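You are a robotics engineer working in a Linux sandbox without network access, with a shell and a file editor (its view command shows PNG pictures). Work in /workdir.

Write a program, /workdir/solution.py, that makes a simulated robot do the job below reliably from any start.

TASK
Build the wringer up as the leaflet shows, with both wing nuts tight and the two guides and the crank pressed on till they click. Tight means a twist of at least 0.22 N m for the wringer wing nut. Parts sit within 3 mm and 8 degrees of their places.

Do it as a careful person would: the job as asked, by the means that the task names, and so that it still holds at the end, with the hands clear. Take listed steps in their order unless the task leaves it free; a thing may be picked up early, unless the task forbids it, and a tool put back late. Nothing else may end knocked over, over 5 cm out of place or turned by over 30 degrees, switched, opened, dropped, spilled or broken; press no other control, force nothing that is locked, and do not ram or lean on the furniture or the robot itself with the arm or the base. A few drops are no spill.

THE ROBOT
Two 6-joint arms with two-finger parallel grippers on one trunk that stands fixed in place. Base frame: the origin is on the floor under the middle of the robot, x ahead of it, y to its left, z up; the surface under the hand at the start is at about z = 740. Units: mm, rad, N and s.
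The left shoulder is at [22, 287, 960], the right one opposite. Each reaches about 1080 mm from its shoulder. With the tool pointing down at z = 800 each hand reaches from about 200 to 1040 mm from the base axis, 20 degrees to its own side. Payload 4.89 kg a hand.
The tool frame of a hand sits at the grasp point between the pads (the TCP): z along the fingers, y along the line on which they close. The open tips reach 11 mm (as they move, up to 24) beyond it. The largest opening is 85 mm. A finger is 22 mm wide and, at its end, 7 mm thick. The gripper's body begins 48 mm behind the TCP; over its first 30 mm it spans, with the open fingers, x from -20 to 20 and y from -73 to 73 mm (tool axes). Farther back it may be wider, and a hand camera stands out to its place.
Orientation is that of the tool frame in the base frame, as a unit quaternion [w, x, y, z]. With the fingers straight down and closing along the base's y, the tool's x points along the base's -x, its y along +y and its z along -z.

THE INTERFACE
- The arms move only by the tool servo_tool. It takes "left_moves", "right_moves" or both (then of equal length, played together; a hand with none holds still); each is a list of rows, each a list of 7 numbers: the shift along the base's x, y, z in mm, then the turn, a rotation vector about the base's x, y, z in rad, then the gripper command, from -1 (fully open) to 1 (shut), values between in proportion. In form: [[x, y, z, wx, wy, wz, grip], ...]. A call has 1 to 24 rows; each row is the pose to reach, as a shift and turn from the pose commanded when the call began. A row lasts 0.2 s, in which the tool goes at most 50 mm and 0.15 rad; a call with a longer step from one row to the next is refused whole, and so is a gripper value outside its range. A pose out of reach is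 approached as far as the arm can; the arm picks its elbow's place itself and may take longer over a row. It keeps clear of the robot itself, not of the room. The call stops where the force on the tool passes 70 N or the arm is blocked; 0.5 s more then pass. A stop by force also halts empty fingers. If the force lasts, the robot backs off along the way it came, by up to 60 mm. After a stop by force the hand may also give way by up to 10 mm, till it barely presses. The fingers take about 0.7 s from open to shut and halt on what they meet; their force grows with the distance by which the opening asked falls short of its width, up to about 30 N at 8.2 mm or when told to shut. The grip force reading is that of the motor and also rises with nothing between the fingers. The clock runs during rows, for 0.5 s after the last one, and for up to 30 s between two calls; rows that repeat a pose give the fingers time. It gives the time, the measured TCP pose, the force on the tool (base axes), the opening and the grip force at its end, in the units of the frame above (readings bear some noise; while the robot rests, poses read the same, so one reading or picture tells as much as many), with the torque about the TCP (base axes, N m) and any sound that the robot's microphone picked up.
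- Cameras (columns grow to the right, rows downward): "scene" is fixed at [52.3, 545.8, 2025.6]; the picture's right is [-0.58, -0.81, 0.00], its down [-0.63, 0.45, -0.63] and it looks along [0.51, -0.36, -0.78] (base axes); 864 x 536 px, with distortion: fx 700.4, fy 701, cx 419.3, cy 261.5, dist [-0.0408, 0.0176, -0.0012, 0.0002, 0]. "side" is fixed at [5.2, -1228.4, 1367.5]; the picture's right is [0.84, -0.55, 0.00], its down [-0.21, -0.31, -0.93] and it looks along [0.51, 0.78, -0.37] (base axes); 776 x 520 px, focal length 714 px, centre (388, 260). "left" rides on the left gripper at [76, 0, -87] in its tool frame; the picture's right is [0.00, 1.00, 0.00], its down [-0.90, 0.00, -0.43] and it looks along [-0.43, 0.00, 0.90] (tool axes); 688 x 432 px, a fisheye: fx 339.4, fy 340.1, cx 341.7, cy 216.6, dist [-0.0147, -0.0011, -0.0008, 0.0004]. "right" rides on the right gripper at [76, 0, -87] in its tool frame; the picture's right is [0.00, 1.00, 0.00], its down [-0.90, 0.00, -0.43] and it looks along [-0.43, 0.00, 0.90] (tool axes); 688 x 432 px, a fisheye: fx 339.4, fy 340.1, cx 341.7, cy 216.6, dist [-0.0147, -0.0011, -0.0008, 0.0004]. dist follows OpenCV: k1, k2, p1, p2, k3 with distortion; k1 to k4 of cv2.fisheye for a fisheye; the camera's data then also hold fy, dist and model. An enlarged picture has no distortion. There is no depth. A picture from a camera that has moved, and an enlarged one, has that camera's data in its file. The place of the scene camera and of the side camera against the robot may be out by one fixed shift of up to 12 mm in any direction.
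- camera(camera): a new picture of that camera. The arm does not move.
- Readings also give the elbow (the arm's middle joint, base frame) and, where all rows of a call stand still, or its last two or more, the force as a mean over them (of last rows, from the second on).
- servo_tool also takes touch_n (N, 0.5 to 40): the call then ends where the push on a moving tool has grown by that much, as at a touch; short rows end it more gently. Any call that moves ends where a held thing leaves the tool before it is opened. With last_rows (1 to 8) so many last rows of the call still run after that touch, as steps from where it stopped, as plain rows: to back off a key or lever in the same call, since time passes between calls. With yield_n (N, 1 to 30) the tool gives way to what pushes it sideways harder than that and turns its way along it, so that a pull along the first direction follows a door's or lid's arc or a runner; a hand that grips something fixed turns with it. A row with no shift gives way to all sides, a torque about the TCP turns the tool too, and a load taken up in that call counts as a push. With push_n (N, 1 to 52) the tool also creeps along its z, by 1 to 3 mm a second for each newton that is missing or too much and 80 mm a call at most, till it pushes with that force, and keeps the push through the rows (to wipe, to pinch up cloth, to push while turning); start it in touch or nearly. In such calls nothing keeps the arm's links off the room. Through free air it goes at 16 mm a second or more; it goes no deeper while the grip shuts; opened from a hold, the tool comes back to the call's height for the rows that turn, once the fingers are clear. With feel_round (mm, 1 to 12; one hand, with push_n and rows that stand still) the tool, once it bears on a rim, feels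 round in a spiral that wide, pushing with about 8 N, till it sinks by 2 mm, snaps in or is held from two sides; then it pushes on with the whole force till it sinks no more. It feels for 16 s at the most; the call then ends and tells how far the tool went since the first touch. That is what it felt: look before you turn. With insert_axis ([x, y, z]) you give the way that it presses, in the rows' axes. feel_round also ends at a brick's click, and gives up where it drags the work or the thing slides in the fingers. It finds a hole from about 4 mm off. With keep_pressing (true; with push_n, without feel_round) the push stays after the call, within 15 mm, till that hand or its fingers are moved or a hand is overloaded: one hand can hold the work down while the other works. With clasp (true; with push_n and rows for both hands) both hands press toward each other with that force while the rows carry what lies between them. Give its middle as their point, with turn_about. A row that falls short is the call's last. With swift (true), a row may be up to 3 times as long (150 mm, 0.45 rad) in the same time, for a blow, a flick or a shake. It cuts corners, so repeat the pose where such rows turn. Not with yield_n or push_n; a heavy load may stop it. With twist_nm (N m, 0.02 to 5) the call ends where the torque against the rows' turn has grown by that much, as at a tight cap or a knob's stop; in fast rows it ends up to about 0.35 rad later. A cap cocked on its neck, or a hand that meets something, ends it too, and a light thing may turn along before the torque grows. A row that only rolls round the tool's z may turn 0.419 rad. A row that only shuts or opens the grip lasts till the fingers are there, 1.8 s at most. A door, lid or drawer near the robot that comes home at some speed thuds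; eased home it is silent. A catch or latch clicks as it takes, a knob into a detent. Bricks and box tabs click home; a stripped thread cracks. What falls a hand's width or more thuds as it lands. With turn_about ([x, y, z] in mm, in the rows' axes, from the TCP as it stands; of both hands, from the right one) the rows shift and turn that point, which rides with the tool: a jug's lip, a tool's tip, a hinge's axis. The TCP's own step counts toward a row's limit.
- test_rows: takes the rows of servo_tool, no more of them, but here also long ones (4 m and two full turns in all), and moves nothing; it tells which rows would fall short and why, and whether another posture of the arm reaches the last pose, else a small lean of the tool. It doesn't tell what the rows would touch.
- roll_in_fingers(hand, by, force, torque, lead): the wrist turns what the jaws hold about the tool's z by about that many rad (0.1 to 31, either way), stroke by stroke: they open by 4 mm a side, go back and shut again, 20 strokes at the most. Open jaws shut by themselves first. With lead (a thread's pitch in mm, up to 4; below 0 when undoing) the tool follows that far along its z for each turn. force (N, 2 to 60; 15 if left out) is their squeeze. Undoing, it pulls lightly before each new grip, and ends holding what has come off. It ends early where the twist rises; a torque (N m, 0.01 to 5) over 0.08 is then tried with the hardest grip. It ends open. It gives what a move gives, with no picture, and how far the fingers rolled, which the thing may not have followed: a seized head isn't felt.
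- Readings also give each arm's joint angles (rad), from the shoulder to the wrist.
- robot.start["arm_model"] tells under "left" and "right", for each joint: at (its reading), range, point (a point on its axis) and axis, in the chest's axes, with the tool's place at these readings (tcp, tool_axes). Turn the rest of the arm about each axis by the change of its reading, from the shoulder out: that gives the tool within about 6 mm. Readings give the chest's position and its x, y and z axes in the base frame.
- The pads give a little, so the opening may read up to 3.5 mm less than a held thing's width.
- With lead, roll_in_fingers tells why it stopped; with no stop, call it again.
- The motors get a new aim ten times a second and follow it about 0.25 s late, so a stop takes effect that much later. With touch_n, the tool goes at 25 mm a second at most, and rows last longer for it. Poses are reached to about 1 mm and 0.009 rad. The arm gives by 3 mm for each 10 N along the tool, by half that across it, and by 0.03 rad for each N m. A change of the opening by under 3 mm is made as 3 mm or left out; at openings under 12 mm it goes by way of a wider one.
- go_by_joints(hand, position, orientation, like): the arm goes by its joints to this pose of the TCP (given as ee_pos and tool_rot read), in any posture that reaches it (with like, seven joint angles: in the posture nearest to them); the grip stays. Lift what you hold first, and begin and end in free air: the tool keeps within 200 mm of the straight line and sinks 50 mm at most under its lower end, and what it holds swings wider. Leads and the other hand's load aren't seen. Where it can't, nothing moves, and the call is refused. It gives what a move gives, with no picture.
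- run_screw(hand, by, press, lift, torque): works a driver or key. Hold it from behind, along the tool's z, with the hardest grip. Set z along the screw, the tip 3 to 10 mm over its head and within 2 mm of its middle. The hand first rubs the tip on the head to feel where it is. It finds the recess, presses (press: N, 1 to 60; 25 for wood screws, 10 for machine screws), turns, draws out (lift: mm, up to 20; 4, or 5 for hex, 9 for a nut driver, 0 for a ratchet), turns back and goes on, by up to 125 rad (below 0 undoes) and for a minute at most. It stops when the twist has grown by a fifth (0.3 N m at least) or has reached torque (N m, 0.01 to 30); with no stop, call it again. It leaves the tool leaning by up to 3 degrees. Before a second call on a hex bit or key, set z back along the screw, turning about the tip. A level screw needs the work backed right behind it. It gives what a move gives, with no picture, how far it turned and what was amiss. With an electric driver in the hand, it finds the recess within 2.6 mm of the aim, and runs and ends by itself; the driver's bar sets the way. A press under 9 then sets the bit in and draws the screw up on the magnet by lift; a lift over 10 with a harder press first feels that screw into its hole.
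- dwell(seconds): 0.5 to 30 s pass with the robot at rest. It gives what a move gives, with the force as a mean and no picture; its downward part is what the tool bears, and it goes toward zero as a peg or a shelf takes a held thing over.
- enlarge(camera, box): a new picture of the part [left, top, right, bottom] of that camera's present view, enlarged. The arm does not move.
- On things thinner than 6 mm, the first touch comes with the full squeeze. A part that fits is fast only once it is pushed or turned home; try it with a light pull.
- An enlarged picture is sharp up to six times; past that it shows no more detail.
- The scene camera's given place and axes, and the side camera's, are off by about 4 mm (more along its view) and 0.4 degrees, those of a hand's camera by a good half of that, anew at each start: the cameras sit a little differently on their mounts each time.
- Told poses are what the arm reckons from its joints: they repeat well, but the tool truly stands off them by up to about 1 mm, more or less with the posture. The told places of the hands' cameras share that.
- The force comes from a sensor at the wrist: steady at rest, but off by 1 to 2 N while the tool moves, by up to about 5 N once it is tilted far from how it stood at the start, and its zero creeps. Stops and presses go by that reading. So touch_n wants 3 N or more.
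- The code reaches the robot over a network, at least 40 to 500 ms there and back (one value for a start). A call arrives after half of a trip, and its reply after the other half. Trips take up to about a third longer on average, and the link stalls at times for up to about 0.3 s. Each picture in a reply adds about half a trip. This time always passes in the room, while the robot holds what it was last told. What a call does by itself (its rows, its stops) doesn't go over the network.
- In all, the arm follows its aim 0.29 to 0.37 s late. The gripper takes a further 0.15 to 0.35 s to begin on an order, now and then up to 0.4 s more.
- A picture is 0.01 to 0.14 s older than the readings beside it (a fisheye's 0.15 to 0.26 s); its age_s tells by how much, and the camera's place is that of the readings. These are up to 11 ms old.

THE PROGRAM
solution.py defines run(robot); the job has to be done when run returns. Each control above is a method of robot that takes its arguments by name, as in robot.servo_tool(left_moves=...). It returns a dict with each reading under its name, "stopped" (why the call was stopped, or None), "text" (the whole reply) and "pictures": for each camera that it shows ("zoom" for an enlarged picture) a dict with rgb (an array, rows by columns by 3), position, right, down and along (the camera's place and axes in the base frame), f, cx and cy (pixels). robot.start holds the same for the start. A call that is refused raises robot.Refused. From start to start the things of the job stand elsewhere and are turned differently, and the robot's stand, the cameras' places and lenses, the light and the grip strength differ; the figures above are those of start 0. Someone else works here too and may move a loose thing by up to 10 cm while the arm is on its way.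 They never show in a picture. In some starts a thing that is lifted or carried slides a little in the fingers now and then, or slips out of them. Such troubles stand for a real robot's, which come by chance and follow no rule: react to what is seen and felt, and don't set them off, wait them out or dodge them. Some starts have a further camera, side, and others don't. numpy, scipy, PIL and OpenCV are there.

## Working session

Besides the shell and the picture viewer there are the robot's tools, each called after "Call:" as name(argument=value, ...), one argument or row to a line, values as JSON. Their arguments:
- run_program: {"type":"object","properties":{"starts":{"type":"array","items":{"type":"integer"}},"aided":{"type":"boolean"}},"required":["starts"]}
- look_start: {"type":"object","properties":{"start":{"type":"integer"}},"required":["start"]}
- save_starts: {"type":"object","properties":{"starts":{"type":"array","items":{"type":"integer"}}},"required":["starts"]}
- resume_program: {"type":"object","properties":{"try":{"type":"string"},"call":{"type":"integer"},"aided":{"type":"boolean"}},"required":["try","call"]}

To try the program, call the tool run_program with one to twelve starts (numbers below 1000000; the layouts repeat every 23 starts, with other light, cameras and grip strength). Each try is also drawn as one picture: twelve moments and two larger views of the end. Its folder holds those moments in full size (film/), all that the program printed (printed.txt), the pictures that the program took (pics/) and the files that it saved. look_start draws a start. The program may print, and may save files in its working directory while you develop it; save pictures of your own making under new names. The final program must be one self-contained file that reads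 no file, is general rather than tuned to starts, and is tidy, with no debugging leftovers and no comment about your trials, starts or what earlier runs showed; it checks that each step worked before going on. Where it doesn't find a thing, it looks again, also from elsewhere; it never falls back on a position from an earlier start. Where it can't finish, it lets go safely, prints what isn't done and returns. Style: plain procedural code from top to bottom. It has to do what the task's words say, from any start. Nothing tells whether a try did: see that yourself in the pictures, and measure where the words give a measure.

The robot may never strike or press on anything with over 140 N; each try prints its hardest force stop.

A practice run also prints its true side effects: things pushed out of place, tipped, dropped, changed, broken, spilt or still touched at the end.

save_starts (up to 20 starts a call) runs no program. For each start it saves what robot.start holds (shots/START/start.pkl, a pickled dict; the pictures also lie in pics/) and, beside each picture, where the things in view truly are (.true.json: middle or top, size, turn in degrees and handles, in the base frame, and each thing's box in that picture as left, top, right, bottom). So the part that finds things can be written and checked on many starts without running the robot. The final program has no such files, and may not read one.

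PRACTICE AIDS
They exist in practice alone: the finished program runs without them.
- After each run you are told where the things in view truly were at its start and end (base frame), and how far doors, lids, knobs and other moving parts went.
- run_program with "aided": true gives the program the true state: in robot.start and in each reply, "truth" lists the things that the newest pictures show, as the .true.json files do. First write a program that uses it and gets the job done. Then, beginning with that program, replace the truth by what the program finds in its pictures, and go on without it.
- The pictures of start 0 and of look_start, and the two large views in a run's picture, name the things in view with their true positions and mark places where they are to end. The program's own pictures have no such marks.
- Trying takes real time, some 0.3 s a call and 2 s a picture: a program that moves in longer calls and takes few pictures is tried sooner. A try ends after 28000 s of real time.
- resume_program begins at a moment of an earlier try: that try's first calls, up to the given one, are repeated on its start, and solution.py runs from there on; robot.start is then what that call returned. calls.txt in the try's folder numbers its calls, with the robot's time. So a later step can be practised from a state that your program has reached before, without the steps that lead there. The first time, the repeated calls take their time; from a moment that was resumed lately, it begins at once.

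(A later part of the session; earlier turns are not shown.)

```bash
cd /workdir; ls dev dev/src; wc dev/src/*
```

```text
dev:
c1.py
c2.py
c3.py
c4.py
c5.py
cal.pkl
cal2.pkl
col.pkl
d2.py
dims.py
dry.py
e1.py
e10.py
e11.py
e12.py
e13.py
e14.py
e15.py
e16.py
e2.py
e3.py
e4.py
e5.py
e6.py
e7.py
e8.py
e9.py
ed.py
f1.py
f2.py
f3.py
f4.py
fitdims.py
geo.py
harness.py
k1.py
lay.py
lay2.py
lg.sh
lib0.py
mk.py
mk.sh
mkstate.py
p1.py
p10.py
p11.py
p12.py
p2.py
p3.py
p4.py
p5.py
p6.py
p7.py
p8.py
p9.py
slides.py
src
t1.py
t10.py
t11.py
t12.py
t13.py
t14.py
t15.py
t16.py
t17.py
t18.py
t19.py
t2.py
t20.py
t21.py
t3.py
t4.py
t5.py
t6.py
t7.py
t8.py
t9.py
tl.py
tri.py
tries.py

dev/src:
01_head.py
02_shapes.py
03_reach.py
04_vision.py
05_moves.py
06_survey.py
07_plan.py
08_handle.py
09_fit.py
10_run.py
   72   299  1965 dev/src/01_head.py
  178  1265  9236 dev/src/02_shapes.py
  126   953  6439 dev/src/03_reach.py
  344  2220 16862 dev/src/04_vision.py
   98   553  4270 dev/src/05_moves.py
  228  1373 10912 dev/src/06_survey.py
  397  3058 21603 dev/src/07_plan.py
  137   801  6308 dev/src/08_handle.py
  190  1141  8584 dev/src/09_fit.py
  117   526  4722 dev/src/10_run.py
 1887 12189 90901 total
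```

```bash
cd /workdir/dev/src; cat 01_head.py 02_shapes.py 03_reach.py 05_moves.py
```

```text
"""Builds the hand wringer in the order of its leaflet.

The hand cameras find every part by matching its shape to the pictures. A part is picked up,
put down and taken anew until it lies well in a hand that reaches its place, and is then
fitted by sight and by touch. Lengths are in mm; a pose is a 4 x 4 matrix.
"""
import re
from functools import lru_cache
from itertools import product
from types import SimpleNamespace as Record

import cv2
import numpy as np
from numpy.linalg import inv, norm
from scipy.spatial import ConvexHull
from scipy.spatial.transform import Rotation


# ---------------------------------------------------------------- poses

def pose(axes, origin=(0, 0, 0)):
    T = np.eye(4)
    T[:3, :3], T[:3, 3] = axes, origin
    return T


def shift(x=0, y=0, z=0):
    return pose(np.eye(3), (x, y, z))


def turn(axis, degrees):
    i, j = {"x": (1, 2), "y": (2, 0), "z": (0, 1)}[axis]
    T = np.eye(4)
    T[i, i] = T[j, j] = np.cos(np.radians(degrees))
    T[j, i] = np.sin(np.radians(degrees))
    T[i, j] = -T[j, i]
    return T


def motion(v):
    """The pose for a shift v[:3] and a rotation vector v[3:]."""
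    return pose(cv2.Rodrigues(np.array(v[3:6], float))[0], v[:3])


def nudged(T, v):
    """T shifted, and turned about its own origin, along the outer axes."""
    return pose(motion(v)[:3, :3] @ T[:3, :3], T[:3, 3] + v[:3])


def between(A, B):
    """The nudge that takes A to B."""
    return np.r_[B[:3, 3] - A[:3, 3], Rotation.from_matrix(B[:3, :3] @ A[:3, :3].T).as_rotvec()]


def remoteness(A, B):
    """How far two poses are apart, for points some 100 mm from their origins."""
    return norm(between(A, B) * (1, 1, 1, 100, 100, 100))


def apply(T, points):
    return np.asarray(points, float) @ T[:3, :3].T + T[:3, 3]


def across(v, axis):
    """The part of a vector that lies across the axis."""
    return v - axis * (v @ axis)


def unit(v):
    return v / (norm(v, axis=-1, keepdims=True) + 1e-12)


# ---------------------------------------------------------------- shapes

TABLE, GREEN, WOOD, BROWN, BLACK, BRASS, STEEL, RED, CREAM, SHINY = range(10)
SIDES = (1, -1)

# The frame's axes: origin on the table between the uprights, x away from the feed board,
# y along the rollers and away from the crank.
BASE_TOP, SLOT_FLOOR, POST_TOP, STUD_TOP = 12, 81, 203.5, 225.5
UPRIGHT_Y, STUD_X = 119, 23
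PIN_X, PIN_Y, PIN_FOOT, PIN_TOP = -56, 85, 98.7, 123
AXLE_Z, AXLE_END = 95, 160


def box(x0, x1, y0, y1, z0, z1, bevel=0):
    lo, hi = np.minimum([x0, y0, z0], [x1, y1, z1]), np.maximum([x0, y0, z0], [x1, y1, z1])
    signs = np.array(list(product(SIDES, repeat=3)))
    return np.vstack([(lo + hi) / 2 + signs * ((hi - lo) / 2 - bevel * (1 - e)) for e in np.eye(3)])


def lathe(profile, x=0, y=0):
    """A round body along z, from pairs of radius and height."""
    a = np.arange(28) * 2 * np.pi / 28
    return np.vstack([np.c_[x + r * np.cos(a), y + r * np.sin(a), z + 0 * a] for r, z in profile])


def shape(*bodies):
    """A shape of convex bodies (colour, corners), with points strewn along their edges."""
    corners = np.vstack([points for _, points in bodies])
    lo, hi = corners.min(0), corners.max(0)
    spacing = np.clip(norm(hi - lo) / 70, 1, 3)
    planes, hulls, rows = [], [], []
    for k, (colour, points) in enumerate(bodies):
        hull = ConvexHull(points)
        planes.append(np.unique(hull.equations.round(5), axis=0))
        hulls.append(points[hull.vertices])
        for i, neighbours in enumerate(hull.neighbors):
            for j in neighbours[neighbours > i]:
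                n1, n2 = hull.equations[[i, j], :3]
                if n1 @ n2 < 0.99999 and colour != SHINY:
                    a, b = points[np.intersect1d(hull.simplices[i], hull.simplices[j])]
                    count = max(1, int(norm(b - a) / spacing))
                    rows += [np.r_[a + (b - a) * (m + 0.5) / count, unit(b - a), n1, n2, colour, k]
                             for m in range(count)]
    rows = np.array(rows)
    for k, p in enumerate(planes):
        rows = rows[(rows[:, 13] == k) | ((rows[:, :3] @ p[:, :3].T + p[:, 3]).max(1) > 0.05)]
    grid = lo + (hi - lo) * np.array(list(product(np.linspace(0.05, 0.95, 10), repeat=3)))
    within = np.array([(grid @ p[:, :3].T + p[:, 3]).max(1) < -0.5 for p in planes])
    sparse = rows[np.unique(rows[:, :3] // (3 * spacing), axis=0, return_index=True)[1], :3]
    return Record(planes=planes, hulls=hulls, colours=[colour for colour, _ in bodies],
                  bounds=[(hull.min(0), hull.max(0)) for hull in hulls], balls=np.c_[sparse, np.zeros(len(sparse))],
                  corners=np.vstack(hulls), extent=(lo, hi), middle=(lo + hi) / 2, radius=norm(hi - lo) / 2,
                  points=rows[:, :3], along=rows[:, 3:6], face1=rows[:, 6:9], face2=rows[:, 9:12],
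                  colour=rows[:, 12].astype(int), inner=[grid[mask] for mask in within])


def frame_shape():
    bodies = [(GREEN, box(-74.8, 59.4, -144.5, 144.5, 0, BASE_TOP, 2.55))]
    for s in SIDES:
        y0, y1 = s * UPRIGHT_Y - 10.9, s * UPRIGHT_Y + 10.9
        foot = np.vstack([box(-47.7, 47.7, y0, y1, 11, 11), box(-31, 31, y0, y1, SLOT_FLOOR, SLOT_FLOOR)])
        bodies += [(GREEN, box(k * 15.15, k * 30.85, y0, y1, SLOT_FLOOR - 1, POST_TOP, 0.5)) for k in SIDES]
        bodies += [
            (GREEN, foot),
            (GREEN, lathe([(8, BASE_TOP), (8, PIN_FOOT)], PIN_X, s * PIN_Y)),
            (STEEL, lathe([(4, PIN_FOOT), (4, PIN_TOP - 1), (3, PIN_TOP)], PIN_X, s * PIN_Y)),
            (STEEL, lathe([(3, POST_TOP), (3, STUD_TOP - 1), (2, STUD_TOP)], -s * STUD_X, s * UPRIGHT_Y))]
    return shape(*bodies)


def flanges(colour, height):
    return [(colour, box(k * 11.8, k * 15.68, s * 14.2, s * 21.33, 0, height)) for k in SIDES for s in SIDES]


def roller_shape(colour, end):
    return shape((colour, lathe([(19, -102), (20, -101), (20, 101), (19, 102)])),
                 (STEEL, lathe([(5, -133), (6, -132), (6, -102)])),
                 (STEEL, lathe([(6, 102), (6, end - 1), (5, end)])))


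def wing(side):
    outline = [(7, 2.5), (11.6, 3.6), (16.8, 10.4), (16.8, 15.4), (13.8, 18.8), (10.6, 17.8), (6.5, 9.7)]
    return BRASS, np.array([[side * x, y, z] for x, z in outline for y in (-1.6, 1.6)])


def trough_corners():
    outline = [(89.8, 22.2), (89.1, 24.7), (87.3, 26.5), (84.8, 27.2)]
    return np.array([[k * x, s * y, z] for x, y in outline for k in SIDES for s in SIDES for z in (0, 23.8)])


SHAPES = {
    "frame": frame_shape(),
    "trough": shape((STEEL, trough_corners())),
    "axle block": shape((BROWN, box(-15.68, 15.68, -14.2, 14.2, 0, 7)), *flanges(BROWN, 57),
                        *[(BROWN, box(-15.68, 15.68, s * 7, s * 14.2, 7, 57)) for s in SIDES]),
    "cream roller": roller_shape(CREAM, AXLE_END),
    "red roller": roller_shape(RED, 133),
    "pressure block": shape((WOOD, box(-15.68, 15.68, -14.2, 14.2, 0, 29.4)), *flanges(WOOD, 29.4),
                            (SHINY, lathe([(5, 29.4), (5, 39), (3.5, 41.1)]))),
    "spring": shape((BLACK, lathe([(8.45, 0.6), (9.45, 1.8), (9.45, 30.5), (8.45, 31.7)]))),
    "yoke": shape((GREEN, box(-107.2, 107.2, -14.4, 14.4, 0, 12, 0.5)),
                  *[(GREEN, box(s * 107.2, s * 130.9, -33.9, 33.9, 0, 12, 0.5)) for s in SIDES]),
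    "wing nut": shape((BRASS, lathe([(7.8, 0), (7.3, 9.5)])), wing(1), wing(-1)),
    "wings": shape((BRASS, lathe([(11.6, 3.6), (16.8, 10.4), (16.8, 15.4), (13.8, 18.8)]))),
    "feed board": shape((WOOD, box(-103, 103, -21, 21, 0, 12, 0.5))),
    "guide": shape((BLACK, lathe([(10.8, 0), (10.8, 13.1), (8.25, 20)])),
                   (BLACK, lathe([(8.25, 20), (8.05, 25)])),
                   (BLACK, lathe([(8.05, 25), (9.45, 30), (9.75, 31.8), (8.5, 32.8)]))),
    "crank": shape((GREEN, lathe([(11.85, 0), (11.85, 24), (10.4, 26)])),
                   (GREEN, box(0, 72.2, -6.85, 6.85, 17.45, 24.8)),
                   (BROWN, lathe([(5.5, 24.8), (8.8, 32), (12.2, 68.2), (8.4, 78.9), (6.4, 79.9)], 64.9))),
    "leaflet": shape((STEEL, apply(turn("y", 30), box(0, 3, -211, 211, 0, 301)))),
    "rack": shape((WOOD, box(-61, 61, -139, 139, 0, 4)),
                  *[(WOOD, box(x - 6.6, x + 6.6, s * 107, s * 122, 4, 36)) for x in (-50.4, -23.6, 23.6, 50.4) for s in SIDES]),
    "pad": shape((BLACK, np.array([[s * x, y, z] for s in SIDES for y in (0.05, 6.7) for x, z in
                                   [(11, -38), (11, -5.3), (10.65, -3.5), (9.6, -1.95), (8.1, -0.9), (6.25, -0.55)]]))),
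    "finger": shape((BLACK, np.vstack([box(-7.5, 7.5, 7, 11.5, -30, -4), box(-9, 9, 7, 15, -50, -38)])),
                    (BLACK, np.vstack([box(-20, 20, 1, 32, -55, -40), box(-20, 20, -12, 40, -75, -75)]))),
    "palm": shape((BLACK, box(-22, 22, -40, 40, -90, -62))),
}


def thing(kind, T, views=()):
    """A thing at a pose. One that leans or lies on another keeps the pictures that show it so."""
    return Record(kind=kind, pose=T, views=list(views), sure=True, fitted=False, judged=False)


def middle(item):
    return apply(item.pose, SHAPES[item.kind].middle)


def apart(kind, A, B):
    """How far the corners of a part at A lie from those at B, at the most."""
    return norm(apply(A, SHAPES[kind].corners) - apply(B, SHAPES[kind].corners), axis=1).max()


def tip(opening):
    """How far the finger tips reach beyond the TCP."""
    return np.sqrt(57.5 ** 2 - (opening / 2 - 5.7) ** 2) - 33


def finger_poses(opening):
    return [turn("z", a) @ shift(0, opening / 2, tip(opening)) for a in (0, 180)]


def rests(kind, *ways):
    """The ways in which a thing lies on the table: (pose, yaws that look different, how unlikely)."""
    form, found = SHAPES[kind], []
    for T, span, doubt in ways:
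        x, y, _ = apply(T, form.middle)
        T = shift(-x, -y, T[2, 3] - apply(T, form.corners)[:, 2].min()) @ T
        found.append((T, np.arange(-span / 2, span / 2, 4 if form.radius > 80 else 10), doubt))
    return found


UPRIGHT, ON_SIDE, HANDLE_UP = np.eye(4), turn("x", 90), turn("y", 16.1)
RESTS = {kind: rests(kind, *ways) for kind, ways in {
    "frame": [(UPRIGHT, 96, 0)],
    "leaflet": [(UPRIGHT, 96, 0)],
    "trough": [(UPRIGHT, 180, 0)],
    "axle block": [(UPRIGHT, 180, 0), (ON_SIDE, 360, 0.05), (turn("y", 90), 360, 0.05), (turn("x", 180), 180, 0.08)],
    "cream roller": [(ON_SIDE, 360, 0.01), (shift(z=6) @ ON_SIDE, 360, 0)],
    "red roller": [(ON_SIDE, 180, 0.01), (shift(z=6) @ ON_SIDE, 180, 0)],
    "pressure block": [(UPRIGHT, 180, 0), (ON_SIDE, 360, 0.05), (turn("y", 90), 360, 0.05),
                       (turn("x", 146.7), 360, 0.08), (turn("y", 136), 360, 0.08)],
    "spring": [(UPRIGHT, 1, 0), (ON_SIDE, 180, 0.05)],
    "yoke": [(UPRIGHT, 180, 0)],
    "wing nut": [(UPRIGHT, 180, 0), (ON_SIDE, 360, 0.03), *[(ON_SIDE @ turn("z", s * 19), 360, 0.06) for s in SIDES],
                 (turn("x", 121), 360, 0.06)],
    "feed board": [(UPRIGHT, 180, 0)],
    "guide": [(UPRIGHT, 1, 0), (turn("x", 93.5), 360, 0), (turn("x", 180), 1, 0.05)],
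    "crank": [(turn("y", 1.7) @ turn("x", s * 85.7), 360, 0) for s in SIDES] + [(HANDLE_UP, 360, 0.01)],
}.items()}
ON_TABLE, LEANING = (8, 8, 0.02, 0.0003, 0.0003, 0.2), (8, 8, 3, 0.2, 0.2, 0.2)

world = Record()


# ---------------------------------------------------------------- reach and room

DOWN = turn("y", 180)
UPPER_ARM, FOREARM, WRIST_ASIDE, WRIST_AHEAD, TOOL_LENGTH = 425, 392, 134, 100, 242
STRETCH, FOREARM_RADIUS, WRIST_RADIUS = 813, 64, 42
OVER_ALL = 270


def posture(arm, T):
    """Heading, the wrist's distance and height, and the tool's pitch, sway and roll, for one pose or many."""
    x, y, z, p = np.moveaxis(T[..., :3, :], (-1, -2), (0, 1))
    wx, wy, wz = ((p - TOOL_LENGTH * z).T - arm.base).T
    heading = np.arctan2(wy, wx) + arm.side * np.arcsin(WRIST_ASIDE / np.hypot(wx, wy).clip(WRIST_ASIDE))
    c, s = np.cos(heading), np.sin(heading)
    pitch = np.arctan2(c * z[0] + s * z[1], -z[2])
    sway = np.arcsin((c * z[1] - s * z[0]).clip(-1, 1))
    roll = np.arctan2(s * x[0] - c * x[1], c * y[1] - s * y[0])
    out, up = c * wx + s * wy - WRIST_AHEAD * np.cos(pitch), wz - WRIST_AHEAD * np.sin(pitch)
    return np.stack([np.degrees(heading), out, up, *np.degrees([pitch, sway, roll])], axis=-1)


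def tool_at(arm, q):
    heading, out, up, pitch, sway, roll = q
    return (shift(*arm.base) @ turn("z", heading) @ shift(out, -arm.side * WRIST_ASIDE, up) @ turn("y", -pitch)
            @ shift(WRIST_AHEAD) @ turn("x", sway) @ shift(z=-TOOL_LENGTH) @ turn("z", roll) @ DOWN)


def strain(arm, T):
    """How awkward tool poses are for the arm; infinite where it can't take them."""
    _, out, up, pitch, sway, roll = np.moveaxis(posture(arm, T), -1, 0)
    spare = STRETCH - np.hypot(out, up)
    possible = (spare > -0.01) & (out > 220) & (abs(pitch - 8) < 62) & (abs(sway) < 56) & (abs(roll) < 168)
    cost = (1 - spare / 15).clip(0) + ((abs(roll) - 150) / 20).clip(0) + (sway / 90) ** 2 + (roll / 400) ** 2
    return np.where(possible, cost, np.inf)


def rod(a, b, radius):
    """A row of balls (x, y, z, radius) from a to b."""
    a, b = np.array([(*a, radius), (*b, radius)])
    count = int(norm(b - a) / min(max(0.8 * radius, 4), 20)) + 1
    return a + (b - a) * np.arange(count + 1)[:, None] / count


@lru_cache(maxsize=None)
def hand_balls(opening):
    w, end = opening / 2, tip(opening)
    swing = np.radians(33) - np.arcsin((w - 5.7) / 57.5)
    inner, outer = (w + 7.5, end - 44.5), (w + 25.5, end - 51)
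    knuckle = (30.6 + 31.7 * np.cos(swing), -83.6 + 31.7 * np.sin(swing))
    links = [((10.5,), (w + 0.5, end - 0.5), (w + 7, end - 0.5), 0.5),
             ((2.4, 7.3), (w + 3.75, end - 3.75), (w + 3.75, end - 36), 3.75),
             ((3,), (w + 5.5, end - 12), (w + 9, end - 36), 5),
             ((7.5,), inner, outer, 6.5), ((4.5, 13.5), inner, (13.2, -77.5), 6.5),
             ((7,), outer, knuckle, 7), ((6,), knuckle, (30.6, -83.6), 8),
             ((3, 8.5), (1, -50.5), (40, -50.5), 2.5), ((5,), (2, -58), (36, -58), 6),
             ((9,), (4, -73), (26, -77), 10), ((16,), (6, -94), (22, -94), 16)]
    quarter = np.vstack([rod((x, *a), (x, *b), radius) for xs, a, b, radius in links for x in xs])
    return np.vstack([quarter * (i, j, 1, 1) for i in SIDES for j in SIDES] + [
        rod((0, 0, -118), (0, 0, -TOOL_LENGTH - 32), 42), rod((78, 0, -102), (78, 0, -112), 20),
        rod((40, 0, -120), (70, 0, -120), 15)] + [rod((x, -20, z), (x, 20, z), 7) for x in (-37, -48) for z in (-85, -98, -111)])


def placed_balls(T, balls):
    return np.hstack([apply(T, balls[:, :3]), balls[:, 3:]])


def arm_balls(arm, T, opening, load=None):
    """Balls that fill the forearm, the wrist, the hand and its load."""
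    heading, out, up, pitch, _, _ = posture(arm, T)
    span = np.hypot(out, up)
    rise = np.arctan2(up, out) + np.arccos(min(1, (span ** 2 + UPPER_ARM ** 2 - FOREARM ** 2) / (2 * span * UPPER_ARM)))
    bend = np.array([out, -arm.side * WRIST_ASIDE, up])
    ahead = turn("y", -pitch)[:3, 0]
    elbow = (UPPER_ARM * np.cos(rise), -5 * arm.side, UPPER_ARM * np.sin(rise))
    links = np.vstack([rod(elbow, (out + 8, -5 * arm.side, up), FOREARM_RADIUS), rod((out, 0, up), bend, WRIST_RADIUS),
                       rod(bend - 25 * ahead, bend + WRIST_AHEAD * ahead, WRIST_RADIUS)])
    balls = [placed_balls(shift(*arm.base) @ turn("z", heading), links), placed_balls(T, hand_balls(round(opening)))]
    return np.vstack(balls + ([placed_balls(T @ load.grip, SHAPES[load.kind].balls)] if load else []))


def box_distance(points, lo, hi):
    distance = np.sqrt(((points - points.clip(lo[:, None], hi[:, None])) ** 2).sum(0))
    return np.where(distance > 0, distance, -np.inf)


def gaps(balls, things, enough=30):
    """The room between each ball and the nearest of the things."""
    room = np.full(len(balls), float(enough))
    low, high = (balls[:, :3] - balls[:, 3:]).min(0), (balls[:, :3] + balls[:, 3:]).max(0)
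    for item in things:
        form, centre = SHAPES[item.kind], middle(item)
        if norm(centre - centre.clip(low, high)) > form.radius + enough:
            continue
        points = item.pose[:3, :3].T @ (balls[:, :3] - item.pose[:3, 3]).T
        near = np.flatnonzero(box_distance(points, *form.extent) - balls[:, 3] < room)
        points, radii = points[:, near], balls[near, 3]
        for planes, bounds in zip(form.planes, form.bounds) if len(near) else ():
            rough = box_distance(points, *bounds) - radii
            i = np.flatnonzero(rough < room[near])
            if len(i):
                exact = (planes[:, :3] @ points[:, i] + planes[:, 3:]).max(0) - radii[i]
                room[near[i]] = np.minimum(room[near[i]], np.maximum(rough[i], exact))
    return room


def raised(arm, T, level, load=None):
    """T lifted till hand and load are that high over the table, and drawn in as far as reach and wall ask."""
    balls = arm_balls(arm, T, 20, load)
    q = posture(arm, T)
    q[2] += max(0, world.table_z + level - (balls[:, 2] - balls[:, 3]).min())
    q[1] -= max(0, (balls[:, 0] + balls[:, 3]).max() - world.table[1, 0])
    q[1] = min(q[1], np.sqrt(STRETCH ** 2 - q[2] ** 2))
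    return tool_at(arm, q)


def way_up(arm, T, level, load=None):
    """Poses from T up to that level."""
    q, top = posture(arm, T), posture(arm, raised(arm, T, level, load))
    way = [np.r_[q[0], min(q[1], np.sqrt(STRETCH ** 2 - up ** 2)), up, q[3:]] for up in np.arange(q[2] + 20, top[2] - 5, 20)]
    return [T] + [tool_at(arm, step) for step in way + [top]]


def room_along(arm, way, opening, things, load=None):
    return gaps(np.vstack([arm_balls(arm, T, opening, load) for T in way]), things).min()


# ---------------------------------------------------------------- moves

class Setback(Exception):
    """A step did not work out; the part has to be looked for and tried anew."""


def note(reply):
    """Takes over the readings of a reply."""
    for arm in world.arms:
        if arm.name + "_ee_pos" in reply:
            w, x, y, z = reply[arm.name + "_tool_rot"]
            arm.tool = pose(Rotation.from_quat([x, y, z, w]).as_matrix(), reply[arm.name + "_ee_pos"])
            arm.opening = reply[arm.name + "_opening"]
            arm.force = np.array(reply[arm.name + "_ft_force"])
            arm.torque = np.array(reply[arm.name + "_ft_torque"])
    for sound in re.findall(r"snap|click|pop", "".join(re.findall(r"heard:.*", reply["text"]))):
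        world.clicked = sound != "pop"
    return reply


def play(arm, poses, bearing=False, **options):
    """Plays poses as rows, and keeps track of the pose that is commanded.

    The tool only stands near that pose, and is held off it while it bears on something.
    """
    rows = [[*map(float, between(arm.aim, T)), arm.jaws] for T in poses]
    reply = note(world.robot.servo_tool(**{arm.name + "_moves": rows}, **options))
    if "row's line" in (reply["stopped"] or ""):
        passed = [nudged(A, between(A, B) * share) for A, B in zip([arm.aim] + poses, poses)
                  for share in np.linspace(0, 1, 200 // len(poses))]
        arm.aim = min(passed, key=lambda T: remoteness(T, arm.tool))
    elif reply["stopped"] or "push_n" in options:
        arm.aim = arm.tool
    else:
        trust = 0 if bearing else 0.15 if remoteness(poses[-1], arm.tool) < 2.2 else 1
        arm.aim = nudged(poses[-1], trust * between(poses[-1], arm.tool))
    if arm.load and (arm.opening < max(2, arm.load.shut - 9) or "left the tool" in reply["text"]):
        kind, arm.load, world.last_seen = arm.load.kind, None, arm.tool[:3, 3]
        raise Setback(f"the {kind} slipped out of the fingers")
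    return reply


def follow(arm, way, pace=1.0, **options):
    """Moves the tool through these poses till something stops it. Gives the last reply."""
    steps = [arm.aim]
    for T in way:
        last, gap = steps[-1], between(steps[-1], T)
        count = int(max(norm(gap[:3]) / 46, norm(gap[3:]) / 0.135) / pace) + 1
        steps += [nudged(last, gap * (k + 1) / count) for k in range(count)]
    reply = play(arm, steps[1:23], **options)
    if "left the tool" in reply["text"]:
        return follow(arm, steps[np.argmin([remoteness(T, arm.tool) for T in steps[:23]]):], pace, **options)
    return follow(arm, steps[23:], pace, **options) if steps[23:] and not reply["stopped"] else reply


def set_jaws(arm, opening):
    arm.jaws = float(np.clip(1 - opening / 42.5, -1, 1))
    return play(arm, [arm.aim], True)


def rise(arm, level, pace=0.5):
    return follow(arm, way_up(arm, arm.tool, level, arm.load)[1:], pace)


def route(arm, goal):
    """The lowest way to the goal that keeps clear of all that is known."""
    for level in (20, 70, 150, OVER_ALL) if world.surveyed else (OVER_ALL,):
        up, down = (way_up(arm, T, level, arm.load) for T in (arm.tool, goal))
        a, b = posture(arm, up[-1]), posture(arm, down[-1])
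        count = int(norm((b - a) / (2.5, 40, 40, 7, 7, 7))) + 2
        over = [raised(arm, tool_at(arm, q), level, arm.load) for q in np.linspace(a, b, count)]
        if room_along(arm, over, arm.opening if arm.load else 70, world.things, arm.load) > 25:
            break
    return up[1:-1] + over + down[-2::-1]


def travel(arm, goal, opening=None):
    """Goes to the goal through free air, with the other arm out of the way, and sets the jaws up there."""
    for other in world.arms:
        if other is not arm:
            park(other)
    arm.parked = False
    way = route(arm, goal)
    if opening is not None and abs(opening - arm.opening) > 1.5:
        top = int(np.argmax([T[2, 3] for T in way])) + 1
        follow(arm, way[:top])
        set_jaws(arm, opening)
        way = way[top - 1:]
    if stopped := follow(arm, way, 0.7 if arm.load else 1)["stopped"]:
        raise Setback(stopped)


def park(arm):
    if not arm.parked:
        follow(arm, route(arm, tool_at(arm, (arm.side * 45, 350, 420, 0, 0, 0))))
        arm.parked = True
```

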